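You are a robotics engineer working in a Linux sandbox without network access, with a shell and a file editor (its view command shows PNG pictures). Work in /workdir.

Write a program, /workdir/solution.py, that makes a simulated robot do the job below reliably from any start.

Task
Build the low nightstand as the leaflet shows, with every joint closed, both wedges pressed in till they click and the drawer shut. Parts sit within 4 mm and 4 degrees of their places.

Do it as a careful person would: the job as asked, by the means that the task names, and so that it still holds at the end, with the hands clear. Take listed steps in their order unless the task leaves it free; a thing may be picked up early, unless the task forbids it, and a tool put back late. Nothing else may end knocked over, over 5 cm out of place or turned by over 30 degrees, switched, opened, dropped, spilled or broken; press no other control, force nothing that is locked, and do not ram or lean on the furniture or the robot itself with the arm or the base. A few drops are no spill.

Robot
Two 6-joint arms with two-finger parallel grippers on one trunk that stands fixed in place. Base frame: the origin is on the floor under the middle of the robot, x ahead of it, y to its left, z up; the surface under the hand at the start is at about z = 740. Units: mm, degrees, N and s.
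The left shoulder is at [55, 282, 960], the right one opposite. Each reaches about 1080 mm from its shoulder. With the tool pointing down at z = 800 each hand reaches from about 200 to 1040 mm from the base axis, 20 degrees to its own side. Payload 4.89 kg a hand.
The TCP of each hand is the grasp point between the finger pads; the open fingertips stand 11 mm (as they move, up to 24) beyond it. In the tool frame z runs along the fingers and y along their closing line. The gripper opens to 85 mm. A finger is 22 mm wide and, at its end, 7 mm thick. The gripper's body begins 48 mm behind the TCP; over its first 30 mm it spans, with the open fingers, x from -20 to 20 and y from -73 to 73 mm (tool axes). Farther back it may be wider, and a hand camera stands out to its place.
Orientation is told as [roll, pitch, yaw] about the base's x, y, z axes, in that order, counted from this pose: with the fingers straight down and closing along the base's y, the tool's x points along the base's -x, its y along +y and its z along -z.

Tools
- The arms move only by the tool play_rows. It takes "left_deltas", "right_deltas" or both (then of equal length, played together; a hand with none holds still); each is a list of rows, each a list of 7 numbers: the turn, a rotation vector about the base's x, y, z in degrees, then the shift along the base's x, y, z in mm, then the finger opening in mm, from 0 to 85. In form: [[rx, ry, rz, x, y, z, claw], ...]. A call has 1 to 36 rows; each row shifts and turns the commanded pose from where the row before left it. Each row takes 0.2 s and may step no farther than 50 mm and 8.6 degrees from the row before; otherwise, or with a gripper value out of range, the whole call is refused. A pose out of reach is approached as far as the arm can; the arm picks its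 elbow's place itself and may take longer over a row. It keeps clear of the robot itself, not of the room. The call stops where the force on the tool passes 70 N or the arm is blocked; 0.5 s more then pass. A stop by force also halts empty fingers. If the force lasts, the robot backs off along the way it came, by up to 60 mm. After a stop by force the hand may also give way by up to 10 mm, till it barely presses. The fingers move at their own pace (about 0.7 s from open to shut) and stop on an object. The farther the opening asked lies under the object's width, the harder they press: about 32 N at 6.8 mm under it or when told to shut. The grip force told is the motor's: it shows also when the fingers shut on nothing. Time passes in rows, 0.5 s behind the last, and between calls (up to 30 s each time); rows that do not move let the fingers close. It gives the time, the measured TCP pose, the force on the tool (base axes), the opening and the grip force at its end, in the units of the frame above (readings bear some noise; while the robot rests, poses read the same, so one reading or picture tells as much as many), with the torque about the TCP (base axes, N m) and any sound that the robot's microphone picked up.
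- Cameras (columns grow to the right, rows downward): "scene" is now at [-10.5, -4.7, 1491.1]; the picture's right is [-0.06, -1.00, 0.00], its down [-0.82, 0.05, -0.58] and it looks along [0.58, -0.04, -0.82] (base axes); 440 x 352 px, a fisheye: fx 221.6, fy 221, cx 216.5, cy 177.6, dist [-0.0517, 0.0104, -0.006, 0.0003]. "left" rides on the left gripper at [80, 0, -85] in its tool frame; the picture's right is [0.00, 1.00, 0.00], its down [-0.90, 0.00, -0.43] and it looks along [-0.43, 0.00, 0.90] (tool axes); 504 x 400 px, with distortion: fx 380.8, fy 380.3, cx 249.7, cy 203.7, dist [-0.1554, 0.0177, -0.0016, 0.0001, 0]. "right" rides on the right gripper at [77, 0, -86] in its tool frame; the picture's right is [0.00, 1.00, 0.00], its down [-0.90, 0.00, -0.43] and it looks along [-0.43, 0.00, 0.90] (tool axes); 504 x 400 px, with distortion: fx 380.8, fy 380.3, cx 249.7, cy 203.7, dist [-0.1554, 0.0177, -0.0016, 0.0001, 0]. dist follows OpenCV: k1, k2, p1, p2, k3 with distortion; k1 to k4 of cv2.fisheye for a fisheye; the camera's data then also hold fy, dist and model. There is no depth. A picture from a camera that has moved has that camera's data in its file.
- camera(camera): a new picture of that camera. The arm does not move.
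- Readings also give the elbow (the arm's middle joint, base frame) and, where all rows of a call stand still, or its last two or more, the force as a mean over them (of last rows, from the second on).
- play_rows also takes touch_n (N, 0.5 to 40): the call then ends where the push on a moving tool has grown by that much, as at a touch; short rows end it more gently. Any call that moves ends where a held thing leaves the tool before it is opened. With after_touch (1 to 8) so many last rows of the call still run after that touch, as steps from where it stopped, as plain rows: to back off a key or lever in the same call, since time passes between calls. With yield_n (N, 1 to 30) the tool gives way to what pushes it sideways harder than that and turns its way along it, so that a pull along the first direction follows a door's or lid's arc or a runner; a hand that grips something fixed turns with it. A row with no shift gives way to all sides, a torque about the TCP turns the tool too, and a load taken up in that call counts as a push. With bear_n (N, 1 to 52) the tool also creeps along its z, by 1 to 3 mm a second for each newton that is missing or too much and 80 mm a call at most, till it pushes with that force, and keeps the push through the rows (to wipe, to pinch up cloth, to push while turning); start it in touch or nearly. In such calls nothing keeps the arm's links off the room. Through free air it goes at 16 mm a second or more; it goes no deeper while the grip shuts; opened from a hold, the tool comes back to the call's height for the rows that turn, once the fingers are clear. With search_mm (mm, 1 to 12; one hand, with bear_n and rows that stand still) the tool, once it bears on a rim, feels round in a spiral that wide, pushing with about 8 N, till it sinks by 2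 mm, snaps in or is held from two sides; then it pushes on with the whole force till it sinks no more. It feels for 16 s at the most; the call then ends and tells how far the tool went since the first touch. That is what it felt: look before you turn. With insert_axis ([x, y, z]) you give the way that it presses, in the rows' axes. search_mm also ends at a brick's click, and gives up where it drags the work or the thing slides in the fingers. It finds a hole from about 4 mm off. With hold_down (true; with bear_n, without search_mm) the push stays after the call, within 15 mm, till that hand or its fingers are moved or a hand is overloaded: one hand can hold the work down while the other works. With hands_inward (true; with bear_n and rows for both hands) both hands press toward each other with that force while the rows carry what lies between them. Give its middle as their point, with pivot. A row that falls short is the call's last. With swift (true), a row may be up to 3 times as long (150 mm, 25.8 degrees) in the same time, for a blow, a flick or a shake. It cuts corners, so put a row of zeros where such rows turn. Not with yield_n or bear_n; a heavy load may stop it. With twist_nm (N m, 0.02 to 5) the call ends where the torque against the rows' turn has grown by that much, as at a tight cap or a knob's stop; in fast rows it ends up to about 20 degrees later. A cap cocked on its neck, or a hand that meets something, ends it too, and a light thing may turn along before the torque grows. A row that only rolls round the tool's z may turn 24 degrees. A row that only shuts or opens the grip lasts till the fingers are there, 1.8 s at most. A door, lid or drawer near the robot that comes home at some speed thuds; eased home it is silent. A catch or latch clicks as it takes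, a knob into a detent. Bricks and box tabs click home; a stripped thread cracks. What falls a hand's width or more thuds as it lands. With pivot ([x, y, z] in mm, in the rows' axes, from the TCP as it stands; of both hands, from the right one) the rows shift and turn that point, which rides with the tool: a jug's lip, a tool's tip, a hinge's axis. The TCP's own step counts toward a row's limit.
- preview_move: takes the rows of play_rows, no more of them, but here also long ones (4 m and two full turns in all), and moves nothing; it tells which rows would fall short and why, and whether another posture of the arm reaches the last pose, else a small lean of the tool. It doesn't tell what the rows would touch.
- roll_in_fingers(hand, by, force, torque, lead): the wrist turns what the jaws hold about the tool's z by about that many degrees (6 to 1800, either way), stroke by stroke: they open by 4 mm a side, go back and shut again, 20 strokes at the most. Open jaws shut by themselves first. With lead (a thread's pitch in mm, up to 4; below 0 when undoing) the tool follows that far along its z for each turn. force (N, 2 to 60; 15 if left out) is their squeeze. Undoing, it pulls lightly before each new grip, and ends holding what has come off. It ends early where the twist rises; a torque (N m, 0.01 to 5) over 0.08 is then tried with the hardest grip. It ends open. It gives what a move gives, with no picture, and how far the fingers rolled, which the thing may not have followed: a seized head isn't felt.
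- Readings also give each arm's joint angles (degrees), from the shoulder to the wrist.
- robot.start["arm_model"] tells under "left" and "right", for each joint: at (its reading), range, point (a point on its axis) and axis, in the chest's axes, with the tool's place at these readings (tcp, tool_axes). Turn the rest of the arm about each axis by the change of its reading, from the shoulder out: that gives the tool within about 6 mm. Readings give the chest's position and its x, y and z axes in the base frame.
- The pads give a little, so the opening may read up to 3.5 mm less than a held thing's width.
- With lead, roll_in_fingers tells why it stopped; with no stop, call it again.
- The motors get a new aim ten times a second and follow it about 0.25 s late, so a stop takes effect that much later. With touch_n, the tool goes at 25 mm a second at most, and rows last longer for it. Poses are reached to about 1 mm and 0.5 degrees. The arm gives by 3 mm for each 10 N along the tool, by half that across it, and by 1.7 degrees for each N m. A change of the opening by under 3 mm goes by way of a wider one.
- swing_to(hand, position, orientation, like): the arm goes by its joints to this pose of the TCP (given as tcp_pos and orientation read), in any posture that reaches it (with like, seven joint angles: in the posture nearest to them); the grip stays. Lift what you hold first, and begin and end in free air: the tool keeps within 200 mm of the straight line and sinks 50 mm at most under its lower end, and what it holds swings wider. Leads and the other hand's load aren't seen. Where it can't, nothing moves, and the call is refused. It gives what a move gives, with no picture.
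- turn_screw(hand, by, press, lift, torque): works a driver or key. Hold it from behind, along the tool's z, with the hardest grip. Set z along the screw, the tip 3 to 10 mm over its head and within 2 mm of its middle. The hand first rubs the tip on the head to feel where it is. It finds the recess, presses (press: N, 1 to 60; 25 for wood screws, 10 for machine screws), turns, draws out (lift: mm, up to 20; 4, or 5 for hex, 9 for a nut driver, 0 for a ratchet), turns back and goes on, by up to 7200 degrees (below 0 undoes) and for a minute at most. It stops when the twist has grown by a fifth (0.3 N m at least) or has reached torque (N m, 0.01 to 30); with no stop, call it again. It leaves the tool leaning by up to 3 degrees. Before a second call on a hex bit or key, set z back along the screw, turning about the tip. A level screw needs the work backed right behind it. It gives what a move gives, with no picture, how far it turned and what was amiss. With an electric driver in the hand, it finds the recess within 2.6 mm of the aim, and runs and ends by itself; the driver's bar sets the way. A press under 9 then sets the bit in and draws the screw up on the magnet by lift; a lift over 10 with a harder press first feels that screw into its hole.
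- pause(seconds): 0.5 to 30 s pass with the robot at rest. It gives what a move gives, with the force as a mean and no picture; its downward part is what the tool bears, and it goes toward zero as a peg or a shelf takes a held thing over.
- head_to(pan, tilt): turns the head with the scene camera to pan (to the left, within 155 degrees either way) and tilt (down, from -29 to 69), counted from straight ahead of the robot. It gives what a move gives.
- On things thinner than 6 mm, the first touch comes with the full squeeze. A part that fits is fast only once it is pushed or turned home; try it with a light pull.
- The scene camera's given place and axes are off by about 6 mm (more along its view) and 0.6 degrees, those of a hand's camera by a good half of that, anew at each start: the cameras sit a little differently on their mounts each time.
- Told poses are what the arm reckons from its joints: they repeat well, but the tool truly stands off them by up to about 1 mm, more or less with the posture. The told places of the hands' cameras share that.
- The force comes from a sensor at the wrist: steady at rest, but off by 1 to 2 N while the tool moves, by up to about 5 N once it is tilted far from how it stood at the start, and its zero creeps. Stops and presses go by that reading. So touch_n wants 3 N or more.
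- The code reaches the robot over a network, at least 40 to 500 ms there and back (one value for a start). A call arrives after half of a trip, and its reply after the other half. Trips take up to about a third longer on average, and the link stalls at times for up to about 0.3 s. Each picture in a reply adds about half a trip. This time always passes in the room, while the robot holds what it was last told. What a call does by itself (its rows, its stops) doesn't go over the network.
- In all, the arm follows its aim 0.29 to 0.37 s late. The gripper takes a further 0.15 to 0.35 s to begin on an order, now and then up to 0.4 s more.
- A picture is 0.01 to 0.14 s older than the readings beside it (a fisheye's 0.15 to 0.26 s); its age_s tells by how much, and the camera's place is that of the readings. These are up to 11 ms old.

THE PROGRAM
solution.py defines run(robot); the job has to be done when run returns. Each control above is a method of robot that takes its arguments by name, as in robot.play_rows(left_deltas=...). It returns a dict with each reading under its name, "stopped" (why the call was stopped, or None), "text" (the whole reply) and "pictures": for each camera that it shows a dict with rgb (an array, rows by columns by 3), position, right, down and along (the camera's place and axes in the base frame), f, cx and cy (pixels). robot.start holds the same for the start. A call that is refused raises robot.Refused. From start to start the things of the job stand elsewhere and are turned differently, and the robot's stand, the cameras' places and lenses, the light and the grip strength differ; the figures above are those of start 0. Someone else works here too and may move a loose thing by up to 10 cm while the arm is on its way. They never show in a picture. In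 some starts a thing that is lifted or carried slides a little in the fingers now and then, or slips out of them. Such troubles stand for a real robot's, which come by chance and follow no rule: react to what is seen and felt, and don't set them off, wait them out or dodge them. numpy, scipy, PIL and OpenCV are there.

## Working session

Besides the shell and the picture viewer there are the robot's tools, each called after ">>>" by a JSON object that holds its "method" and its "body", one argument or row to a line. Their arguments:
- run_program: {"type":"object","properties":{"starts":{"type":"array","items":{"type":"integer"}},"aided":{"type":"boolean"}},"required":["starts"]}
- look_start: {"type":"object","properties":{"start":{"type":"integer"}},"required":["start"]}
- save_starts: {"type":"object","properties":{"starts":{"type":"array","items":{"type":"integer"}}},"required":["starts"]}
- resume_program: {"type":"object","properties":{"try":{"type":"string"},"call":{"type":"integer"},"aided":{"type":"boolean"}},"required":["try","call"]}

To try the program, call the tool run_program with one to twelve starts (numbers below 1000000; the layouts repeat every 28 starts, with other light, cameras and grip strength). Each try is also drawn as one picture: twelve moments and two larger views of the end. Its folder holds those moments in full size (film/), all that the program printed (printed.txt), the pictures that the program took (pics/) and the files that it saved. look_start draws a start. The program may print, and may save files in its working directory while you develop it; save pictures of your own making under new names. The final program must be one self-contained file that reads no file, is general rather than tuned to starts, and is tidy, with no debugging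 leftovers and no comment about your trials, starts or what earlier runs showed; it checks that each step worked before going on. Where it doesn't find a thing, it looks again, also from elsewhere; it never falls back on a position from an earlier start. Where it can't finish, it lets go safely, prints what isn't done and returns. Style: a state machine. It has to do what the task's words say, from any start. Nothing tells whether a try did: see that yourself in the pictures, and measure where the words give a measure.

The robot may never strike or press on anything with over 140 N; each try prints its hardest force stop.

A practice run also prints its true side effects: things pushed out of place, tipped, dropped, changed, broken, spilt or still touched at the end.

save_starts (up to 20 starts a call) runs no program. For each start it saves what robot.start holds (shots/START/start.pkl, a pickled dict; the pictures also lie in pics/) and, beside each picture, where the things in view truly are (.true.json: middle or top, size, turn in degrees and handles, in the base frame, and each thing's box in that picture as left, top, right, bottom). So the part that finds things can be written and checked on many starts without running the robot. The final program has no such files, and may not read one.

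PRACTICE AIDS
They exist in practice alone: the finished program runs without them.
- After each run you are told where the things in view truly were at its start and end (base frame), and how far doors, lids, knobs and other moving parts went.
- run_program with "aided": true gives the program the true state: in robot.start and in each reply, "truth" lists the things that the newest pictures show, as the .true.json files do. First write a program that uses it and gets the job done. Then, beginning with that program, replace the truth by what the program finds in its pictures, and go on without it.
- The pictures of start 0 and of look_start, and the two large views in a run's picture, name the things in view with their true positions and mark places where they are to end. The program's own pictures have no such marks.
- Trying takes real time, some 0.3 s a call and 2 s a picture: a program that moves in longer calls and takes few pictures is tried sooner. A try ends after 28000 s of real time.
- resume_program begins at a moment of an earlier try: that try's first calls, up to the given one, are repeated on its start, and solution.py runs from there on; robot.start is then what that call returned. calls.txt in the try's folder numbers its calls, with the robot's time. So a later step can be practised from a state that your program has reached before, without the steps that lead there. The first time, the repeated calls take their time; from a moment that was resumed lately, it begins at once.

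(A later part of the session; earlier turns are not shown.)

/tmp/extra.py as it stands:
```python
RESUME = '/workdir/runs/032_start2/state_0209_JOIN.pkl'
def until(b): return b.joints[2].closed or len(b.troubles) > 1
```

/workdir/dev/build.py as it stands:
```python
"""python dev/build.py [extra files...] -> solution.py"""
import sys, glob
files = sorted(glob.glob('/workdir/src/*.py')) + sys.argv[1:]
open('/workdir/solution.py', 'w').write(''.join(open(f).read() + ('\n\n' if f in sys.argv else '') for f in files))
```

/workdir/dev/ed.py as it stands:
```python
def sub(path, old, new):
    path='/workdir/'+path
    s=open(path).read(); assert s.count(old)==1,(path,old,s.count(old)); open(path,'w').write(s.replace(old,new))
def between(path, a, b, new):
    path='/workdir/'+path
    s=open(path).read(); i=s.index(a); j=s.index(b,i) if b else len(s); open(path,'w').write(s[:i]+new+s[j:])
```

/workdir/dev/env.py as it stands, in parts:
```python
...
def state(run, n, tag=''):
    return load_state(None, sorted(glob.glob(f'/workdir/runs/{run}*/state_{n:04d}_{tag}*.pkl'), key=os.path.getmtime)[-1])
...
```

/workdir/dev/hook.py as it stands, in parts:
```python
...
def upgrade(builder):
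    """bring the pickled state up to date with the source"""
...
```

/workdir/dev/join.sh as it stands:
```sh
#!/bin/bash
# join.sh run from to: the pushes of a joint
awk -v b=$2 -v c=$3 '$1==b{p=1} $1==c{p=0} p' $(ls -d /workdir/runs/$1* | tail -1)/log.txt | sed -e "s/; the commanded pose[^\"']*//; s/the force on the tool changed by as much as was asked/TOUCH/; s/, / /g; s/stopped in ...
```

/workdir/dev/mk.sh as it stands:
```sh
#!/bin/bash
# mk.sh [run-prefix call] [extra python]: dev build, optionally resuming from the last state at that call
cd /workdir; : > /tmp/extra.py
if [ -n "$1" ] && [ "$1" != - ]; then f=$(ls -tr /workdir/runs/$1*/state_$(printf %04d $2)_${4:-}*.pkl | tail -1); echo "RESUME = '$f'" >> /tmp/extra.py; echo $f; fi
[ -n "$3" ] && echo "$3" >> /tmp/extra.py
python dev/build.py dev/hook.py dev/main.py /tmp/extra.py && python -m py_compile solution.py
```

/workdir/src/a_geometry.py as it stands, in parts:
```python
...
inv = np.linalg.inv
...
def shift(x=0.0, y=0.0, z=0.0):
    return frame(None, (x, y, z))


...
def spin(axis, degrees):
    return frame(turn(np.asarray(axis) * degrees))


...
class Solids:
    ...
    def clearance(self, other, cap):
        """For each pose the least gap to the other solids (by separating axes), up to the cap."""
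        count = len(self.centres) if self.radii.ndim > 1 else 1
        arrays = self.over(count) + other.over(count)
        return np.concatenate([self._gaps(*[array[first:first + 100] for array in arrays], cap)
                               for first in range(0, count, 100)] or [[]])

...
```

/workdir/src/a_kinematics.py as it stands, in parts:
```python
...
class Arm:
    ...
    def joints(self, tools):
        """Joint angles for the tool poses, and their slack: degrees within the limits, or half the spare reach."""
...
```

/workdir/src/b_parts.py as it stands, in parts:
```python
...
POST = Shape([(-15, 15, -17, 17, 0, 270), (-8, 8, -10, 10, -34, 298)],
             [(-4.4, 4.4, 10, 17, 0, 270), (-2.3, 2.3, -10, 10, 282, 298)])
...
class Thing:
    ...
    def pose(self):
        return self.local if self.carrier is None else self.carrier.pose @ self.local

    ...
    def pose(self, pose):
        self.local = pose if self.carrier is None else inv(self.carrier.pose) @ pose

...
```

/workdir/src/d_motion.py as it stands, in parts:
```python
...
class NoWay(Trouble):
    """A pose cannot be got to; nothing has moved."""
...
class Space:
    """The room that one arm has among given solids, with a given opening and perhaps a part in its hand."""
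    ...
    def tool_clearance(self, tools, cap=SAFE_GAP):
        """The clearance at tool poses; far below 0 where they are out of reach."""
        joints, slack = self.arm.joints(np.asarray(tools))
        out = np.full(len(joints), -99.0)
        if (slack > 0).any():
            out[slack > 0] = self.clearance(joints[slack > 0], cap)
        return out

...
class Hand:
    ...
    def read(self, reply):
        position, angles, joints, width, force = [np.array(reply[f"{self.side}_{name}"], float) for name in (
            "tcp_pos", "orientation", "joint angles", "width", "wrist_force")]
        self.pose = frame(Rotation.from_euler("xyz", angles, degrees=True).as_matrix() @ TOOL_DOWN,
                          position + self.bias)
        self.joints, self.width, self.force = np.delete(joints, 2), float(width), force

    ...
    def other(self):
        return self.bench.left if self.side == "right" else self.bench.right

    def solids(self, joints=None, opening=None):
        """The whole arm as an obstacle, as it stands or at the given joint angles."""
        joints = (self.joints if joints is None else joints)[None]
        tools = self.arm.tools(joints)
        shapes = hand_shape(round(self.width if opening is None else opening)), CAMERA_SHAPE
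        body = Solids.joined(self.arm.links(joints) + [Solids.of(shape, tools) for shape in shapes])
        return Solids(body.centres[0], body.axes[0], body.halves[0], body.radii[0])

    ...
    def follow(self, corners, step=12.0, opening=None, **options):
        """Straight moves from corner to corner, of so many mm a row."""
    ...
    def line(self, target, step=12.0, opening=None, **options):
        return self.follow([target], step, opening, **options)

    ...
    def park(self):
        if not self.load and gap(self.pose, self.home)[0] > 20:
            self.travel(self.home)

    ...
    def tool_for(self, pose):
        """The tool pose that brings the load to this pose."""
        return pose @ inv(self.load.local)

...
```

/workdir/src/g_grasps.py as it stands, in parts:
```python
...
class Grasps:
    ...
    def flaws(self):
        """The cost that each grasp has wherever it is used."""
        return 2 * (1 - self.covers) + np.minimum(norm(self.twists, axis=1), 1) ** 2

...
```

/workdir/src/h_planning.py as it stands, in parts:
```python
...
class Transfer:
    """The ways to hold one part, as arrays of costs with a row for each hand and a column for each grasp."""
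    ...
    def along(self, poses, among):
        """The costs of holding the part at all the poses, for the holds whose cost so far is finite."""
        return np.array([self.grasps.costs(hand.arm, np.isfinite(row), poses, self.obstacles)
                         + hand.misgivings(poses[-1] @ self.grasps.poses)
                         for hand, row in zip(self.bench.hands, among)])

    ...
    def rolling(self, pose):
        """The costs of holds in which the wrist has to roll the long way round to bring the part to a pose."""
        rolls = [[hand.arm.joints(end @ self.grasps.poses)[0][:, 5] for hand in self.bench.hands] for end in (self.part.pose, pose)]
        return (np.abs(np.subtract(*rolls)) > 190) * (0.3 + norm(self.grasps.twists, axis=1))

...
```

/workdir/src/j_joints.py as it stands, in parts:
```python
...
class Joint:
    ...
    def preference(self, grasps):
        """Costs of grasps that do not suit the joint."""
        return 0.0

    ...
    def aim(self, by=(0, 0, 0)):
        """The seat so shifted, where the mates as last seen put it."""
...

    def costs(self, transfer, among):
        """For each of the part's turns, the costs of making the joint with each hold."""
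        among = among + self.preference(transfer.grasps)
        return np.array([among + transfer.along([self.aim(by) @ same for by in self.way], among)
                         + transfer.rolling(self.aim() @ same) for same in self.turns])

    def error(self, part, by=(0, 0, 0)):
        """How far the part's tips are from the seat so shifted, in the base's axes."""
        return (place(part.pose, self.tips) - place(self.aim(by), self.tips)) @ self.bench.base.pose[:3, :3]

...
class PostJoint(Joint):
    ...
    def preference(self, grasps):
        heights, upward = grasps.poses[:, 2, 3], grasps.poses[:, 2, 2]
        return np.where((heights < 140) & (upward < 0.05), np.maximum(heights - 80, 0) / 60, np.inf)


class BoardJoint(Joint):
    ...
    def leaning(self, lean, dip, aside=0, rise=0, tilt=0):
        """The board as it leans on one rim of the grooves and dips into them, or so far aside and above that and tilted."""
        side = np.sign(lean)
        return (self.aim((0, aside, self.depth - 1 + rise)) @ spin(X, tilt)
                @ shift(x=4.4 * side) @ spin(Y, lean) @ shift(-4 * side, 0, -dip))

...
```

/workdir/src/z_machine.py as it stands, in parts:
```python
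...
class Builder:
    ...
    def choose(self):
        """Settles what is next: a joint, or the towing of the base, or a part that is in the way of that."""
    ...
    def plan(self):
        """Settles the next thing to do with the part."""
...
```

```bash
cd /workdir && cat > /tmp/t1.py <<'E'
exec(open('/workdir/dev/env.py').read())
B = state('033', 247, 'JOIN'); b = B.bench; j = B.joint; hand = B.part.carrier; part = B.part
print(hand.side, hand.joints, hand.arm.joints(hand.pose[None]))
space, dip = Space(hand.arm, b.solids([part]), part.clamped), 5.6
for lean in (40,-40,30,-30,15,-15, 1):
    tools = np.array([hand.tool_for(j.leaning(lean, dip, *s)) for s in j.threading + [(0,-4,0)]])
    q, sl = hand.arm.joints(tools)
    print(lean, space.tool_clearance(tools, 8), sl.round(0), q[0].round(0))
print(part.local, inv(part.local))
E
python /tmp/t1.py; cat src/g_grasps.py
```

```text
right [-10.7  31.6  42.1  60.1  94.1 164.7] (array([[-10.72,  31.67,  42.07,  60.13,  94.12, 164.64]]), array([8.36]))
40 [-99. -99. -99. -99. -99. -99.   8.] [-6. -3. -1. -6. -7. -2.  0.] [-25.  59.   0.  24.  64. 135.]
-40 [8. 8. 8. 8. 8. 8. 8.] [5. 5. 5. 5. 5. 5. 5.] [   5.   38.   41.   64.  128. -168.]
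30 [-99.   8.   8. -99. -99.   8.   8.] [-1.  2.  4. -2. -2.  2.  5.] [-22.  52.   9.  35.  70. 143.]
-30 [-99. -99. -99. -99. -99. -99. -99.] [-3. -3. -3. -3. -3. -3. -3.] [   2.   37.   39.   65.  119. -176.]
15 [8. 8. 8. 8. 8. 8. 8.] [ 5.  9. 11.  4.  4.  8. 11.] [-17.  44.  22.  49.  81. 154.]
-15 [-99. -99. -99. -99. -99. -99. -99.] [-1. -1. -1. -1. -1. -1. -1.] [ -4.  37.  35.  63. 106. 174.]
1 [8. 8. 8. 8. 8. 8. 8.] [10. 10. 10.  9.  9.  9.  9.] [-11.  39.  30.  57.  92. 163.]
[[-0.    0.97 -0.26 88.17]
 [ 1.    0.   -0.01  1.65]
 [-0.01 -0.26 -0.97 66.75]
 [ 0.    0.    0.    1.  ]] [[ -0.     1.    -0.01  -0.47]
 [  0.97   0.    -0.26 -67.66]
 [ -0.26  -0.01  -0.97  87.48]
 [  0.     0.     0.     1.  ]]


# ---------------------------------------------------------------------------
# Grasps
# ---------------------------------------------------------------------------
DENSITY = 7.3e-6      # N/mm3
PAD_TWIST = 230.0     # N mm that the whole pads hold about their closing line
BACK_OFF, LIFT = 66.0, 40.0
FINGER_GAP = 8.0      # the least that the fingers are opened beyond a part's width


class Grasps:
    """Tool poses in a part's frame, from clamps: (closing axis, box whose two faces the pads press)."""

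    def __init__(self, shape, clamps, spacing, farthest=65.0, least_cover=0.3):
        self.shape, self.clamps = shape, [(axis, np.sort(np.reshape(box, (3, 2)))) for axis, box in clamps]
        found = [self._from_clamp(*clamp, spacing, farthest, least_cover) for clamp in self.clamps]
        self.poses, self.widths, self.covers, self.twists = [np.concatenate(column) for column in zip(*found)]
        self.margins = np.full(len(self.poses), 2.5)

    def _contacts(self, poses, axis, box):
        """The share of the pads that lies on a clamp, and a vector that, dotted with the upward direction
        in the part's frame, gives the share of their hold that the part's weight takes up by twisting."""
        tip = tip_reach(np.ptp(box[axis]))
        pad = np.array([(x * PAD_WIDTH, 0, tip - z * PAD_LENGTH, 1)
                        for x in np.linspace(-0.42, 0.42, 6) for z in np.linspace(0.04, 0.96, 13)])
        points = (poses @ pad.T)[:, :3]
        touching = ((points > box[:, :1]) & (points < box[:, 1:])).all(1, keepdims=True) + 1e-6
        covers, centres = touching.mean((1, 2)), (points * touching).sum(2) / touching.sum(2)
        moments = np.cross(poses[:, :3, 1], self.shape.centroid - centres) * DENSITY * self.shape.volume
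        return covers, moments / (PAD_TWIST * np.sqrt(np.maximum(covers, 0.1)))[:, None]

    def _from_clamp(self, axis, box, spacing, farthest, least_cover):
        width = float(np.ptp(box[axis]))
        b, c = np.delete(np.eye(3), axis, 0)
        grid = [np.unique(np.clip(middle + np.arange(-20, 21) * step, low + 3, high - 3))
                for middle, step, (low, high) in zip(self.shape.centroid, spacing, box)]
        grid[axis] = [box[axis].mean()]
        spots = np.array(list(itertools.product(*grid)))
        spots = spots[norm(np.delete(spots - self.shape.centroid, axis, 1), axis=1) <= farthest]
        poses = np.array([frame(np.column_stack([np.cross(y, z), y, z]), spot - (tip_reach(width) - 9) * z)
                          for z in [np.cos(a) * b + np.sin(a) * c for a in np.radians(np.arange(0, 360, 15))]
                          for y in (np.cross(b, c), np.cross(c, b)) for spot in spots])
        covers, twists = self._contacts(poses, axis, box)
        keep = covers >= least_cover
        part = Solids.of(self.shape, np.eye(4))
        for spare, back, least in ((1, 0, 0.0), (FINGER_GAP, 0, 2.0), (FINGER_GAP, 20, 2.0), (FINGER_GAP, 45, 2.0)):
            tools = poses[keep] @ shift(z=-back)
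            hand, camera = [Solids.of(shape, tools) for shape in (hand_shape(round(width + spare)), CAMERA_SHAPE)]
            keep[keep] = (hand.clearance(part, 3) >= least) & (camera.clearance(part, 8) >= 6)
        return poses[keep], np.full(keep.sum(), width), covers[keep], twists[keep]

    def with_held(self, part):
        """These grasps and, as the last, the very one in which the part is held."""
        pose, extended = inv(part.local)[None], copy.copy(self)
        contacts = [self._contacts(pose, axis, box) for axis, box in self.clamps if abs(pose[0, axis, 1]) > 0.7]
        covers, twists = max(contacts, key=lambda contact: contact[0][0])
        for name, last in zip(("poses", "widths", "covers", "twists", "margins"),
                              (pose, [part.clamped], covers, twists, [0.0])):
            setattr(extended, name, np.concatenate([getattr(self, name), last]))
        return extended

    @property
    def flaws(self):
        """The cost that each grasp has wherever it is used."""
        return 2 * (1 - self.covers) + np.minimum(norm(self.twists, axis=1), 1) ** 2

    def reach_costs(self, arm, chosen, poses):
        """The joint angles and a cost for each of the part's poses and each chosen grasp, whatever is in the way."""
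        joints, slack = arm.joints((poses[:, None] @ self.poses[chosen]).reshape(-1, 4, 4))
        slack, strain = slack.reshape(len(poses), -1), np.abs(poses[:, 2, :3] @ self.twists[chosen].T)
        margins = self.margins[chosen]
        costs = np.maximum(14 - slack, 0) / 7 + 2 * strain ** 2
        costs[(slack < margins - 1) | (strain > 0.9 - 0.1 * margins)] = np.inf
        return joints.reshape(len(poses), -1, 6), costs

    def costs(self, arm, among, poses, obstacles):
        """For each grasp among those marked, the cost of holding the part so at all of the poses and of
        letting go at the first; infinite where that cannot be done."""
        chosen, out = np.flatnonzero(among), np.full(len(among), np.inf)
        if not len(chosen):
            return out
        joints, costs = self.reach_costs(arm, chosen, np.array(poses))
        backed, slack = arm.joints(poses[0] @ self.poses[chosen] @ shift(z=-BACK_OFF))
        joints, costs = np.concatenate([joints, backed[None]]), costs.max(0)
        costs[(slack < 0) | (np.ptp(joints, axis=0).max(1) > 90)] = np.inf
        for width, (stage, at) in itertools.product(np.unique(self.widths[chosen]), enumerate(joints)):
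            rows = np.flatnonzero(np.isfinite(costs) & (self.widths[chosen] == width))
            if len(rows):
                gaps = Space(arm, obstacles, width + FINGER_GAP * (stage in (0, len(poses)))).clearance(at[rows], 10)
                if stage < len(poses):
                    own = Solids.joined(arm.links(at[rows])).clearance(Solids.of(self.shape, poses[stage]), 15)
                    gaps = np.minimum(gaps, own - 5)
                costs[rows] += np.where(gaps < self.margins[chosen[rows]], np.inf, (10 - gaps) ** 2 / 50 / (1 + stage))
        out[chosen] = costs
        return out


ARM_CLAMPS = [(1, (-60, 15, -17, 17, 0, 28)), (1, (-140, -60, -17, 9, 0, 28)), (1, (-216, -140, -17, 17, 0, 28)),
              (2, (-211, -20, -1, 17, -10, 28))]


@functools.lru_cache(None)
def grasps_of(shape):
    if shape is POST:
        return Grasps(shape, [(axis, (-15, 15, -17, 17, 0, 270)) for axis in (0, 1)], (6, 7, 12), 75, 0.4)
    if shape is BOARD:
        return Grasps(shape, [(0, shape.boxes[0])], (1, 12, 9), 115)
    if shape in (RIGHT_ARM, LEFT_ARM):
        axes, boxes = zip(*ARM_CLAMPS)
        return Grasps(shape, list(zip(axes, boxes if shape is RIGHT_ARM else mirrored(boxes))), (6, 3, 3), 62)
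    if shape is WEDGE:
        return Grasps(shape, [(axis, (-3, 3, -9.5, 9.5, 0, 34)) for axis in (0, 1)], (9, 6, 3), least_cover=0.12)
    if shape is PANEL:
        return Grasps(shape, [(2, shape.boxes[0])], (10, 15, 1), 116, 0.8)
    return Grasps(shape, [(0, (-18, 0, -150, 150, 0, 99.5))], (1, 8, 6), 60, 0.8)
```

```bash
cd /workdir && for s in 1 4 6; do echo == $s; grep -A200 -m1 "## .* lowest back board" runs/032_start$s/log.txt | grep -E "^##|STEP" | head -30 | cut -c1-150; done; ls runs/032_start1 | head -80 | tr '\n' ' '
```

```text
== 1
## 182 TOW lowest back board t=499
   STEP PICK_UP hand 0 w 8.0 cover 0.88 [ 0. 71. 83.] [-0.   -0.71 -0.71] station [829.  -6. 972.] 2200 3.1s
## 195 PICK_UP lowest back board t=541
   STEP HAND_OVER hand 0 w 8.0 cover 0.87 [ 1. 71. 83.] [ 0.   -0.71 -0.71] station [ 813.  131. 1021.] 2200 0.9s
## 204 HAND_OVER lowest back board t=568
   STEP JOIN hand 1 w 8.0 cover 0.78 [ -0. -69.  85.] [-0.   -0.26 -0.97] station None None 0.4s
## 218 JOIN lowest back board t=614
## 234 CHECK lowest back board t=665
   STEP PICK_UP hand 0 w 8.0 cover 1.00 [ 0. 95. 74.] [-0.   -0.71 -0.71] station [855.  56. 951.] 2210 5.4s
## 241 PICK_UP middle back board t=688
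   STEP HAND_OVER hand 0 w 8.0 cover 1.00 [ 1. 94. 73.] [ 0.   -0.71 -0.71] station [ 897.   87. 1013.] 2597 2.1s
## 250 HAND_OVER middle back board t=719
   STEP JOIN hand 1 w 8.0 cover 1.00 [ 0. -1. 51.] [-0. -0. -1.] station None None 0.6s
## 264 JOIN middle back board t=767
## 278 CHECK middle back board t=807
   STEP PICK_UP hand 0 w 8.0 cover 1.00 [ 0. 99. 76.] [-0.   -0.97 -0.26] station [ 897.   87. 1013.] 2466 2.6s
## 284 PICK_UP top back board t=822
   STEP HAND_OVER hand 0 w 8.0 cover 1.00 [ 0. 97. 75.] [ 0.   -0.97 -0.26] station [ 897.   87. 1013.] 2466 2.2s
## 293 HAND_OVER top back board t=853
== 4
## 166 TOW lowest back board t=423
## 179 TOW lowest back board t=460
   STEP PICK_UP hand 0 w 8.0 cover 1.00 [ 0. 97. 71.] [-0.   -0.87 -0.5 ] station [810.  52. 908.] 2465 2.6s
## 190 PICK_UP lowest back board t=488
   STEP HAND_OVER hand 0 w 8.0 cover 1.00 [ 1. 95. 71.] [ 0.01 -0.87 -0.5 ] station [ 813.  131. 1021.] 2465 0.9s
## 199 HAND_OVER lowest back board t=513
   STEP JOIN hand 1 w 8.0 cover 0.38 [ -0. -13. 101.] [ 0. -0. -1.] station None None 0.3s
## 213 JOIN lowest back board t=555
## 227 CHECK lowest back board t=597
## 233 PRESS lowest back board t=615
## 240 CHECK lowest back board t=632
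   STEP PICK_UP hand 0 w 8.0 cover 1.00 [ 0. 95. 74.] [-0.   -0.71 -0.71] station [855.  56. 951.] 2210 5.2s
## 245 PICK_UP middle back board t=646
   STEP HAND_OVER hand 0 w 8.0 cover 1.00 [ 0. 95. 75.] [ 0.01 -0.7  -0.71] station [ 897.   87. 1013.] 2597 1.9s
## 254 HAND_OVER middle back board t=676
   STEP JOIN hand 1 w 8.0 cover 1.00 [ 0. -1. 51.] [ 0.   -0.04 -1.  ] station None None 0.5s
## 266 JOIN middle back board t=716
== 6
## 159 TOW lowest back board t=446
   STEP PICK_UP hand 0 w 8.0 cover 0.88 [ 0. 71. 83.] [-0.   -0.71 -0.71] station [808.  24. 901.] 2200 3.2s
## 172 PICK_UP lowest back board t=485
   STEP HAND_OVER hand 0 w 8.0 cover 0.88 [-1. 71. 83.] [ 0.   -0.71 -0.7 ] station [ 897.   87. 1013.] 2200 0.9s
## 181 HAND_OVER lowest back board t=512
   STEP JOIN hand 1 w 8.0 cover 0.71 [  0. -67.  88.] [ 0.   -0.27 -0.96] station None None 0.4s
## 195 JOIN lowest back board t=557
## 211 CHECK lowest back board t=604
   STEP PICK_UP hand 0 w 8.0 cover 0.88 [ 0. 59. 83.] [-0.   -0.71 -0.71] station [820. -18. 929.] 2598 3.4s
## 218 PICK_UP middle back board t=631
   STEP HAND_OVER hand 0 w 8.0 cover 0.90 [-1. 58. 82.] [-0.01 -0.71 -0.71] station [864.  71. 935.] 2598 1.6s
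## 227 HAND_OVER middle back board t=660
   STEP JOIN hand 1 w 8.0 cover 1.00 [-0. -0. 61.] [ 0.   -0.01 -1.  ] station None None 0.6s
## 240 JOIN middle back board t=704
## 253 CHECK middle back board t=739
   STEP PICK_UP hand 0 w 8.0 cover 1.00 [ 0. 99. 76.] [-0.   -0.97 -0.26] station [785. 148. 996.] 2597 2.9s
## 259 PICK_UP top back board t=753
   STEP HAND_OVER hand 0 w 8.0 cover 1.00 [-1. 99. 76.] [-0.   -0.97 -0.25] station [ 823.  141. 1059.] 2466 2.1s
## 268 HAND_OVER top back board t=784
calls.txt film film.png log.txt ov pics printed.txt solution.py state_0000_SURVEY.pkl state_0026_CHOOSE.pkl state_0034_SET_DOWN.pkl state_0042_CHOOSE.pkl state_0050_JOIN.pkl state_0077_CHECK.pkl state_0084_CHOOSE.pkl state_0084_SLIDE.pkl state_0093_CHOOSE.pkl state_0101_SET_DOWN.pkl state_0102_CHOOSE.pkl state_0102_FIND.pkl state_0102_SET_DOWN.pkl state_0109_CHOOSE.pkl state_0109_SLIDE.pkl state_0117_CHOOSE.pkl state_0117_TOW.pkl state_0129_CHOOSE.pkl state_0157_JOIN.pkl state_0176_CHECK.pkl state_0182_CHOOSE.pkl state_0182_TOW.pkl state_0195_CHOOSE.pkl state_0218_JOIN.pkl state_0234_CHECK.pkl state_0241_CHOOSE.pkl state_0264_JOIN.pkl state_0278_CHECK.pkl state_0284_CHOOSE.pkl state_0307_JOIN.pkl state_0321_CHECK.pkl state_0327_CHOOSE.pkl state_0333_SET_DOWN.pkl state_0340_CHOOSE.pkl state_0346_JOIN.pkl state_0357_CHECK.pkl state_0361_CHOOSE.pkl state_0367_SET_DOWN.pkl state_0374_CHOOSE.pkl state_0380_JOIN.pkl state_0395_CHECK.pkl state_0401_CHOOSE.pkl state_0409_JOIN.pkl state_0422_CHECK.pkl state_0428_PRESS.pkl state_0434_CHECK.pkl state_0441_CHOOSE.pkl state_0449_JOIN.pkl state_0463_CHECK.pkl state_0468_PRESS.pkl state_0474_CHECK.pkl state_0481_CHOOSE.pkl state_0490_JOIN.pkl state_0503_CHECK.pkl state_0507_CHOOSE.pkl state_0513_JOIN.pkl state_0526_CHECK.pkl state_0531_PRESS.pkl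 state_0538_CHECK.pkl state_0544_CHOOSE.pkl state_0544_LEAVE.pkl 
```

```bash
cd /workdir && cat src/b_parts.py src/i_handling.py
```

```text
# ---------------------------------------------------------------------------
# The parts, each in the axes of the finished nightstand: x to its back, y to its left, z up
# ---------------------------------------------------------------------------
BASE = Shape([(-125, 125, -150, 150, 0, 38)],
             [(102, 118, 123, 143, 3, 38), (102, 118, -143, -123, 3, 38), (-95, 125, -116, 116, 0, 16)])
POST = Shape([(-15, 15, -17, 17, 0, 270), (-8, 8, -10, 10, -34, 298)],
             [(-4.4, 4.4, 10, 17, 0, 270), (-2.3, 2.3, -10, 10, 282, 298)])
BOARD = Shape([(-4, 4, -122, 122, 0, 90)])
ARM_SOLIDS = [(-216, 15, -17, 17, 0, 28), (-216, -15.2, -17, -1, -80, 0), (-211, -20, -1, 27, -10, 0),
              (-215, -20, -1, 33, -80, -73), (-215, -20, -1, 17.5, -73, -60)]
ARM_CUTS = [(-8.2, 8.2, -10.3, 10.3, 0, 28), (-140, -60, 9, 17, 0, 28)]
RIGHT_ARM = Shape(ARM_SOLIDS, ARM_CUTS)
LEFT_ARM = Shape(mirrored(ARM_SOLIDS), mirrored(ARM_CUTS))
WEDGE = Tapered(6, 2.8, 19, 34)
PANEL = Shape([(-114.5, 114.5, -114.5, 114.5, 0, 14), (-37, 37, 114.5, 122.5, 0, 14), (-37, 37, -122.5, -114.5, 0, 14)])
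DRAWER = Shape([(-18, 0, -150, 150, 0, 99.5), (0, 195, -112.8, 112.8, 0, 52)], [(0, 187, -104.5, 104.5, 5, 52)])
WEDGE_BLOCK = Shape([(-20, 20, -60, 60, 0, 20)])
PANEL_SLOT = 75.0
RACK = Shape([(-70, 70, -100, 100, 0, 27)],
             [(-70, 70, y - 4.5, y + 4.5, 6, 27) for y in (-75, -25, 25)] + [(-70, 70, PANEL_SLOT - 7.5, PANEL_SLOT + 7.5, 6, 27)])
TABLE_Z = 740.0
TABLE = Shape([(690, 1400, -740, 553, TABLE_Z - 60, TABLE_Z)])
BACKDROP = Shape([(1175, 1400, -740, -100, TABLE_Z, 1150), (1350, 1400, -900, 900, TABLE_Z, 1800)])


class Thing:
    """Something on the table, or in a hand, or seated in the base (its carrier)."""

    def __init__(self, name, shape, pose):
        self.name, self.shape, self.local, self.carrier = name, shape, pose, None
        self.rested = None                   # where it lay before it was picked up
        self.clamped = self.held_width = 0   # the width between the faces that are gripped, and the opening read

    @property
    def pose(self):
        return self.local if self.carrier is None else self.carrier.pose @ self.local

    @pose.setter
    def pose(self, pose):
        self.local = pose if self.carrier is None else inv(self.carrier.pose) @ pose

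    @property
    def middle(self):
        return place(self.pose, self.shape.middle)

    @property
    def corners(self):
        return place(self.pose, self.shape.corners)

    def strayed(self, pose):
        """How far the corner has moved that has moved most since the thing had this pose."""
        return norm(self.corners - place(pose, self.shape.corners), axis=1).max()

    def pass_to(self, carrier):
        pose = self.pose
        self.carrier = carrier
        self.pose = pose


# ---------------------------------------------------------------------------
# Picking up, putting down and passing on
# ---------------------------------------------------------------------------
def roomy_opening(hand, tool, width, without=()):
    """The widest of a few openings with which the fingers can go to the tool pose or leave it."""
    tools = [tool @ shift(z=-back) for back in (0, 15, 30)]
    for spare in (26, 16):
        obstacles = hand.bench.solids(without)
        if Space(hand.arm, obstacles, width + spare).tool_clearance(tools, 5).min() >= 3:
            return width + spare
    return width + FINGER_GAP


def come_before(hand, part, grasp, opening, spread):
    """Brings the hand to just short of a pose in the part's frame, and after a last look tells where that pose is."""
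    before = part.pose
    hand.approach(before @ grasp @ shift(z=-BACK_OFF), opening)
    if not isinstance(part.carrier, Hand):
        confirm([hand.look()], part, spread, enough=FAIRLY_SHOWN)
    tool = part.pose @ grasp
    distance, angle = gap(tool, before @ grasp)
    if distance > 14 or angle > 7:
        part.pose = before
        raise Lost(part)
    if distance > 3 or angle > 2:
        hand.glide(tool @ shift(z=-BACK_OFF), 8)
    return tool


def take(hand, part, grasp, width, spread=SETTLED):
    """Closes the hand on a part."""
    opening = roomy_opening(hand, part.pose @ grasp, width)
    hand.glide(come_before(hand, part, grasp, opening, spread), 8, touch_n=12)
    hand.grip(0)
    if not width - 4 < hand.width < width + 2.5:
        raise Trouble(f"the {hand.side} hand did not get hold of the {part.name}")
    part.clamped, part.held_width = width, hand.width


def attach(hand, part, grasp):
    """Notes that a part goes with the hand from now on; the pads have centred it and squared it up."""
    off = inv(hand.pose) @ part.pose @ grasp
    part.carrier, hand.load = hand, part
    part.local = small_move(np.append(off[:3, 3], turn_vector(off[:3, :3])) * (1, 0, 1, 0, 1, 0)) @ inv(grasp)


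def pick_up(hand, part, grasp, width):
    take(hand, part, grasp, width, SETTLED if is_level(part) else ASKEW)
    part.rested = part.pose
    attach(hand, part, grasp)
    hand.glide(moved(hand.pose, LIFT * Z), 8)
    check_hold(hand, True)


def check_hold(hand, doubted=False):
    """Looks how the part sits between the pads. The other hand's camera helps if the part shows poorly,
    or if its place is doubted and this hand's camera cannot settle that."""
    part, things, views, before = hand.load, hand.bench.things, [hand.look()], hand.load.pose
    question = Question({part: UNSURE}, things, place(part.pose, [part.shape.low, part.shape.high]), np.eye(3) / 6)
    if refit(views, part, HELD, things)[1] > FAIRLY_SHOWN and part.strayed(before) < 6:
        if not doubted:
            return views
        question.add(views[0])
    part.pose = before
    views += look_into(question, [hand.other], 1, 1, (330, 450, 600))
    confirm(views, part, HELD)
    return views


def let_go(hand, carrier=None):
    """Opens the hand and draws it back from the part."""
    part = hand.load
    part.pass_to(carrier)
    hand.load = None
    withdraw(hand, part.clamped)


def withdraw(hand, width):
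    hand.grip(roomy_opening(hand, hand.pose, width))
    hand.glide(hand.pose @ shift(z=-BACK_OFF), 12)


def set_down(hand, pose):
    part = hand.load
    hand.approach(hand.tool_for(moved(pose, LIFT * Z)))
    check_hold(hand)
    hand.glide(hand.tool_for(moved(pose, 12 * Z)), 8)
    if not hand.line(hand.tool_for(moved(pose, -8 * Z)), 3, touch_n=4):
        raise Trouble(f"the {part.name} met no surface")
    part.pose, part.rested = pose, None
    let_go(hand)
    confirm([hand.look()], part, SETTLED, enough=FAIRLY_SHOWN)


def lay_aside(hand):
    """Puts what the hand holds down on some free place."""
    if hand.load:
        transfer = Transfer(hand.bench, hand.load)
        costs, moves = transfer.regrasps(transfer.present(), transfer.any, kinds=[True])
        if moves:
            set_down(hand, moves[best_of(costs)].station)


def lower_and_let_go(hand):
    """Lowers what the hand holds onto whatever is under it."""
    if hand.load:
        hand.line(moved(hand.pose, (TABLE_Z - 5 - hand.load.corners[:, 2].min()) * Z), 5, touch_n=5)
        let_go(hand)


def hand_over(giver, pose, grasp, width):
    part, taker = giver.load, giver.other
    giver.approach(giver.tool_for(pose))
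    check_hold(giver)
    given = part.clamped
    take(taker, part, grasp, width)
    giver.load = None
    attach(taker, part, grasp)
    withdraw(giver, given)
    giver.park()
    check_hold(taker)


def slide(part, hand, tool, by):
    """Slides a part over the table under the fingertips."""
    hand.glide(come_before(hand, part, inv(part.pose) @ tool, 0, SETTLED), 10, touch_n=12)
    if not hand.line(moved(hand.pose, -24 * Z), 4, touch_n=12):
        raise Lost(part)
    before = hand.pose
    hand.line(moved(hand.pose, by), 8, bear_n=16 + DENSITY * part.shape.volume, insert_axis=[0, 0, -1])
    part.pose = moved(part.pose, (hand.pose - before)[:3, 3] * (1, 1, 0))
    hand.glide(moved(hand.pose, 15 * Z), 8)
    hand.glide(hand.pose @ shift(z=-BACK_OFF), 15)
    confirm([hand.look()], part, RESTING)


def tow(bench, post, path):
    """Draws the base along the path by one of its posts, with whatever lies on it."""
    base = bench.base
    riders = [part for part in bench.loose() if rides(part.pose, part.shape)]
    try:
        for part in riders:
            part.pass_to(base)
        hand, grasp, width, path = towing_hold(bench, post, path)
        take(hand, post, grasp, width, SEATED)
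        hold = inv(post.pose) @ moved(hand.pose, 1.5 * Z)
        twists = [post.local @ spin(Z, TOWING_GIVE * np.tanh(torque / 60)) @ hold
                  for torque in (0, *towing_torques(np.array(path), post)[1])]
        tools = [pose @ twist for pose, twist in zip(path, twists)]
        stopped = hand.follow(tools[1:], 7)
        reached = hand.pose @ inv(twists[-1])
        base.pose = shift(*reached[:2, 3], TABLE_Z) @ spin(Z, heading(reached))
    finally:
        for part in riders:
            part.pass_to(None)
    withdraw(hand, width)
    survey_base(bench, RESTING)
    if stopped:
        raise Trouble(f"towing the base was stopped: {stopped}")
```

```bash
cd /workdir && cat dev/ed.py && cat > /tmp/e.py <<'E'
exec(open('/workdir/dev/ed.py').read())
F = 'j_joints'
sub(F, '''    def costs(self, transfer, among):
        """For each of the part's turns, the costs of making the joint with each hold."""
        among = among + self.preference(transfer.grasps)
        return np.array([among + transfer.along([self.aim(by) @ same for by in self.way], among)
                         + transfer.rolling(self.aim() @ same) for same in self.turns])
''', '''    def passages(self):
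        """The ways by which the part can get to its seat, each as poses from the last to the first."""
        return [[self.aim(by) for by in self.way]]

    def costs(self, transfer, among):
        """For each of the part's turns, the costs of making the joint with each hold."""
        among = among + self.preference(transfer.grasps)
        return np.array([np.min([transfer.along(np.array(poses) @ same, among) for poses in self.passages()], 0)
                         + among + transfer.rolling(self.aim() @ same) for same in self.turns])
''')
E
grep -n "def " dev/ed.py
```

```text
def sub(path, old, new):
    path='/workdir/'+path
    s=open(path).read(); assert s.count(old)==1,(path,old,s.count(old)); open(path,'w').write(s.replace(old,new))
def between(path, a, b, new):
    path='/workdir/'+path
    s=open(path).read(); i=s.index(a); j=s.index(b,i) if b else len(s); open(path,'w').write(s[:i]+new+s[j:])
1:def sub(path, old, new):
4:def between(path, a, b, new):
```

```bash
cd /workdir && cat > /tmp/e.py <<'E'
exec(open('/workdir/dev/ed.py').read())
F = 'src/j_joints.py'
between(F, '    def costs(self, transfer, among):', '    def error(self, part', '''    def passages(self):
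        """The ways by which the part can get to its seat, each as poses from the last to the first."""
        return [[self.aim(by) for by in self.way]]

    def costs(self, transfer, among):
        """For each of the part's turns, the costs of making the joint with each hold."""
        among = among + self.preference(transfer.grasps)
        return np.array([np.min([transfer.along(np.array(poses) @ same, among) for poses in self.passages()], 0)
                         + among + transfer.rolling(self.aim() @ same) for same in self.turns])

''')
between(F, '    threading = [', 'class ArmJoint', '''    leans, dip = (38, -38), 5.4
    threading = [(2.5, 45, 3), (2.5, 32, 3), (-2.5, 32, 3), (-2.5, 26, 0), (0, 24, 0), (0, 7, 0), (0, -4, 0)]

    def __init__(self, bench, name, seat, mates):
        super().__init__(bench, name, seat, mates)
        self.depth = mates[0].seat[2, 3] + POST.solids[0, 2, 1] - seat[2, 3]
        self.way, self.entry = [(0, 0, 4), (0, 0, self.depth / 2), (0, 0, self.depth + 38)], (0, 0, self.depth + 32)

    def leaning(self, lean, dip, aside=0, rise=0, tilt=0):
        """The board as it leans on one rim of the grooves and dips into them, or so far aside and above that and tilted."""
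        side = np.sign(lean)
        return (self.aim((0, aside, self.depth - 1 + rise)) @ spin(X, tilt)
                @ shift(x=4.4 * side) @ spin(Y, lean) @ shift(-4 * side, 0, -dip))

    def threaded(self, lean):
        """The leaning board's poses on its way down between the posts' tenons, one end ahead of the other."""
        return [self.leaning(lean, self.dip, *stage) for stage in self.threading]

    def passages(self):
        *inside, above = super().passages()[0]
        return [[*inside, *self.threaded(lean)[::-3], above] for lean in self.leans]

    def enter(self, hand, part):
        """Leans the board, so that its lower edge is a wedge that the grooves centre, and stands it up in them."""
        hand.other.park()
        space = Space(hand.arm, self.bench.solids([part]), part.clamped)

        def leeway(lean):
            joints, slack = hand.arm.joints(hand.tool_for(np.array([part.pose, *self.threaded(lean)])))
            return min(slack.min() + 1, space.clearance(joints, 12).min(), 100 - np.ptp(joints, axis=0).max())

        lean = max(self.leans, key=leeway)
        if leeway(lean) < -1:
            raise NoWay(f"the {hand.side} hand cannot lean the {part.name}")
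        _, *between, last = map(hand.tool_for, self.threaded(lean))
        turning = [hand.tool_for(self.leaning(share * lean, self.dip, *self.threading[0])) for share in np.linspace(0.1, 1, 10)]
        if hand.follow(turning, 15, touch_n=8) or hand.follow(between, 4, touch_n=8):
            return False
        hand.line(last, 1.3, touch_n=4)
        high = (part.pose - self.leaning(lean, self.dip))[2, 3]
        if high > 3:
            return False
        rising = [self.leaning(share * lean, np.interp(share, (0, 0.3, 1), (12, 5, self.dip)), 0, high)
                  @ shift(x=np.sign(lean) * np.interp(share, (0, 0.25, 0.8, 1), (0, 2.5, 2.5, 0)))
                  for share in np.linspace(0.95, 0.001, 20)]
        return not hand.follow([hand.tool_for(pose) for pose in rising], 8, touch_n=14)


''')
E
python /tmp/e.py && cat > /tmp/t2.py <<'E'
exec(open('/workdir/dev/env.py').read())
for run, n in [('032_start1', 195), ('032_start1', 241), ('032_start1', 284), ('032_start4', 190), ('032_start6', 172)]:
    B = state(run, n, 'CHOOSE'); upgrade(B); t0 = time.time()
    s = B.choose()
    if s.name != 'PLAN': print(run, n, s); continue
    j = B.joint; tr = Transfer(B.bench, B.part); c = j.costs(tr, tr.any); g = tr.grasps
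    tot = c + g.flaws
    print(run, n, j.name, 'finite', np.isfinite(c).sum((0, 2)), '%.1fs' % (time.time() - t0))
    for k in np.argsort(tot.ravel())[:16:4]:
        t, h, i = np.unravel_index(k, tot.shape); p = j.turns[t] @ g.poses[i]
        print('   ', h, p[:3, 3].round(), p[:3, 2], p[:3, 0], 'cost %.2f flaw %.2f cover %.2f' % (c[t, h, i], g.flaws[i], g.covers[i]))
    s = B.plan(); print(s, B.step.hold, B.step.taken, '%.1fs' % (time.time() - t0))
    if B.step.taken is not None: i = B.step.taken; print('   taken', g.poses[i][:3, 3].round(), g.poses[i][:3, 2], g.poses[i][:3, 0], g.covers[i], c[:, 1 - B.step.hold[0], i])
E
python /tmp/t2.py
```

```text
032_start1 195 lowest back board finite [ 0 24] 1.9s
    1 [ -0. -36. 102.] [ 0.  0. -1.] [-0.  1.  0.] cost 1.15 flaw 1.67 cover 0.31
    1 [  0. -24. 102.] [ 0. -0. -1.] [ 0.  1. -0.] cost 1.27 flaw 1.60 cover 0.31
    1 [ -0.  -0. 102.] [ 0.  0. -1.] [-0. -1. -0.] cost 1.40 flaw 1.54 cover 0.31
    1 [-0. -0. 96.] [ 0.  0. -1.] [-0. -1. -0.] cost 1.92 flaw 1.16 cover 0.46
State.PICK_UP (0, 1796) 2413 6.9s
   taken [  0. -24. 102.] [-0. -0. -1.] [ 0.  1. -0.] 0.3076933076923078 [1.27  inf  inf  inf]
032_start1 241 middle back board finite [  0 540] 1.4s
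    1 [ 0. -0. 51.] [ 0.  0. -1.] [ 0. -1. -0.] cost 0.00 flaw 0.00 cover 1.00
    1 [ 0. -0. 60.] [ 0. -0. -1.] [ 0. -1.  0.] cost 0.00 flaw 0.00 cover 1.00
    1 [ 0. -0. 69.] [ 0. -0. -1.] [ 0. -1.  0.] cost 0.00 flaw 0.01 cover 1.00
    1 [ 0. 12. 51.] [ 0. -0. -1.] [ 0. -1.  0.] cost 0.01 flaw 0.00 cover 1.00
State.PICK_UP (0, 1875) 2165 7.2s
   taken [  0. -44.  69.] [-0.   -0.26 -0.97] [ 0.    0.97 -0.26] 1.0000009999999997 [ inf 0.13  inf  inf]
032_start1 284 top back board finite [   0 1752] 1.9s
    1 [ 0.  0. 51.] [ 0. -0. -1.] [ 0. -1.  0.] cost 0.00 flaw 0.00 cover 1.00
    1 [ 0. -0. 60.] [ 0.  0. -1.] [ 0. -1. -0.] cost 0.00 flaw 0.00 cover 1.00
    1 [ 0.  8. 60.] [ 0.    0.26 -0.97] [ 0.   -0.97 -0.26] cost 0.01 flaw 0.01 cover 1.00
    1 [  0. -12.  51.] [ 0. -0. -1.] [ 0. -1.  0.] cost 0.01 flaw 0.00 cover 1.00
State.PICK_UP (0, 1727) 2552 5.7s
   taken [ 0.  0. 51.] [-0. -0. -1.] [ 0. -1.  0.] 1.0000009999999997 [0.   1.19  inf  inf]
032_start4 190 lowest back board finite [ 0 24] 1.1s
    1 [  0. -36. 102.] [ 0. -0. -1.] [ 0.  1. -0.] cost 1.13 flaw 1.67 cover 0.31
    1 [  0. -24. 102.] [ 0. -0. -1.] [ 0.  1. -0.] cost 1.33 flaw 1.60 cover 0.31
    1 [  0.   0. 102.] [ 0. -0. -1.] [ 0. -1.  0.] cost 1.42 flaw 1.54 cover 0.31
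    1 [ 0.  0. 96.] [ 0. -0. -1.] [ 0. -1.  0.] cost 1.88 flaw 1.16 cover 0.46
State.PICK_UP (0, 1864) 2399 6.4s
   taken [  0. -48. 102.] [-0. -0. -1.] [ 0.  1. -0.] 0.3076933076923078 [1.29  inf  inf  inf]
032_start6 172 lowest back board finite [ 0 20] 1.0s
    1 [ -0. -36. 102.] [ 0.  0. -1.] [-0.  1.  0.] cost 1.18 flaw 1.67 cover 0.31
    1 [ -0. -24. 102.] [ 0.  0. -1.] [-0.  1.  0.] cost 1.41 flaw 1.60 cover 0.31
    1 [  0.   0. 102.] [ 0. -0. -1.] [ 0. -1.  0.] cost 1.51 flaw 1.54 cover 0.31
    1 [ -0. -48. 102.] [ 0.  0. -1.] [-0.  1.  0.] cost 1.35 flaw 1.77 cover 0.31
State.PICK_UP (0, 1796) 2406 6.7s
   taken [  0. -36. 102.] [-0. -0. -1.] [ 0.  1. -0.] 0.3076933076923078 [1.18  inf  inf  inf]
```

```bash
cd /workdir && dev/mk.sh 032_start2 209 "def until(b): return b.joints[4].closed or len(b.troubles) > 2
def patch(b): upgrade(b); b.state = State.CHOOSE" JOIN
```

```text
/workdir/runs/032_start2/state_0209_JOIN.pkl
```

>>> {"method": "resume_program", "body": {
  "try": "032_start2",
  "call": 209,
  "aided": true
}}

```text
start 2: the program ran to its end; ended at 976 s after 128 calls; force stops 0; side effects: none; picture: runs/034_start2/film.png
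truly, at the start (base frame, mm): nightstand base middle [926.0, -108.0, 759.0], turned -80.0 degrees; grooved post middle [905.0, -315.0, 755.0], turned -89.0 degrees; left side arm middle [789.0, -572.0, 765.0], turned 156.0 degrees; grooved post middle [907.0, -379.0, 755.0], turned -90.0 degrees; right side arm middle [1094.0, -554.0, 765.0], turned 19.0 degrees; back board middle [900.0, 97.0, 791.0], turned 0.0 degrees; back board middle [900.0, 147.0, 791.0], turned 0.0 degrees; back board middle [900.0, 197.0, 791.0], turned 0.0 degrees; lugged top panel middle [900.0, 247.0, 861.0], turned 0.0 degrees; oak-fronted drawer box middle [918.0, 409.0, 790.0], turned 175.0 degrees; walnut wedge middle [753.0, -80.0, 765.0], turned -90.0 degrees; walnut wedge middle [753.0, -140.0, 765.0], turned -90.0 degrees
truly, at the end (base frame, mm): nightstand base middle [813.0, -308.0, 759.0], turned -174.0 degrees; grooved post middle [691.0, -430.0, 909.0], turned 6.0 degrees; left side arm middle [773.0, -641.0, 765.0], turned 156.0 degrees; grooved post middle [956.0, -404.0, 909.0], turned -174.0 degrees; right side arm middle [1094.0, -554.0, 765.0], turned 19.0 degrees; back board middle [824.0, -417.0, 823.0], turned -174.0 degrees; back board middle [825.0, -417.0, 913.0], turned -174.0 degrees; back board middle [825.0, -417.0, 1002.0], turned -174.0 degrees; lugged top panel middle [900.0, 247.0, 861.0], turned 0.0 degrees; oak-fronted drawer box middle [918.0, 409.0, 790.0], turned 175.0 degrees
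calls 337 t 975.6 made 5
```

```bash
cd /workdir; grep -E "^##|STEP|!!|CHECKED" runs/034_start2/log.txt | cut -c1-170; dev/join.sh 034 209 337 200 | grep -v ALL
```

```text
   STEP HAND_OVER hand 1 w 8.0 cover 0.73 [ -0. -68.  87.] [-0.   -0.25 -0.97] station [783. -99. 885.] 1679 6.1s
## 209 HAND_OVER lowest back board t=0
   STEP HAND_OVER hand 0 w 8.0 cover 1.00 [-0. 87. 44.] [ 0.01 -1.    0.01] station [783. -99. 885.] 2406 1.7s
## 220 HAND_OVER lowest back board t=591
   STEP JOIN hand 1 w 8.0 cover 0.31 [ -0. -37. 102.] [-0. -0. -1.] station None None 0.9s
## 233 JOIN lowest back board t=630
## 251 CHECK lowest back board t=692
   CHECKED lowest back board CHOOSE [[0.1, -2.3, 1.2], [0.3, -2.3, 0.2]] [ 0.4 -2.6  0.4 -0.2 -0.3  0. ]
   STEP PICK_UP hand 0 w 8.0 cover 0.88 [ 0. 59. 83.] [-0.   -0.71 -0.71] station [808.  24. 901.] 2553 7.1s
## 257 PICK_UP middle back board t=713
   STEP HAND_OVER hand 0 w 8.0 cover 0.90 [ 0. 59. 82.] [-0.   -0.71 -0.71] station [864.  71. 935.] 2553 3.1s
## 266 HAND_OVER middle back board t=746
   STEP JOIN hand 1 w 8.0 cover 1.00 [ 0.  0. 60.] [ 0.   -0.03 -1.  ] station None None 1.3s
## 279 JOIN middle back board t=790
## 294 CHECK middle back board t=836
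   CHECKED middle back board CHOOSE [[-1.3, -2.8, -0.3], [-1.1, -2.8, -1.1]] [-1.7 -2.7 -1.  -0.2  1.1 -0.1]
   STEP PICK_UP hand 0 w 8.0 cover 1.00 [ 0. 99. 76.] [-0.   -0.97 -0.26] station [ 897.   87. 1013.] 2422 3.9s
## 299 PICK_UP top back board t=847
   STEP HAND_OVER hand 0 w 8.0 cover 1.00 [ 1. 98. 76.] [-0.   -0.97 -0.26] station [ 897.   87. 1013.] 2553 4.5s
## 308 HAND_OVER top back board t=877
   STEP JOIN hand 1 w 8.0 cover 1.00 [ 0.  0. 60.] [-0.   -0.04 -1.  ] station None None 2.0s
## 318 JOIN top back board t=919
## 332 CHECK top back board t=963
   CHECKED top back board CHOOSE [[0.3, 0.2, -1.1], [0.2, 0.2, -2.0]] [-0.   0.7 -1.6 -0.2 -0.2 -0. ]
```

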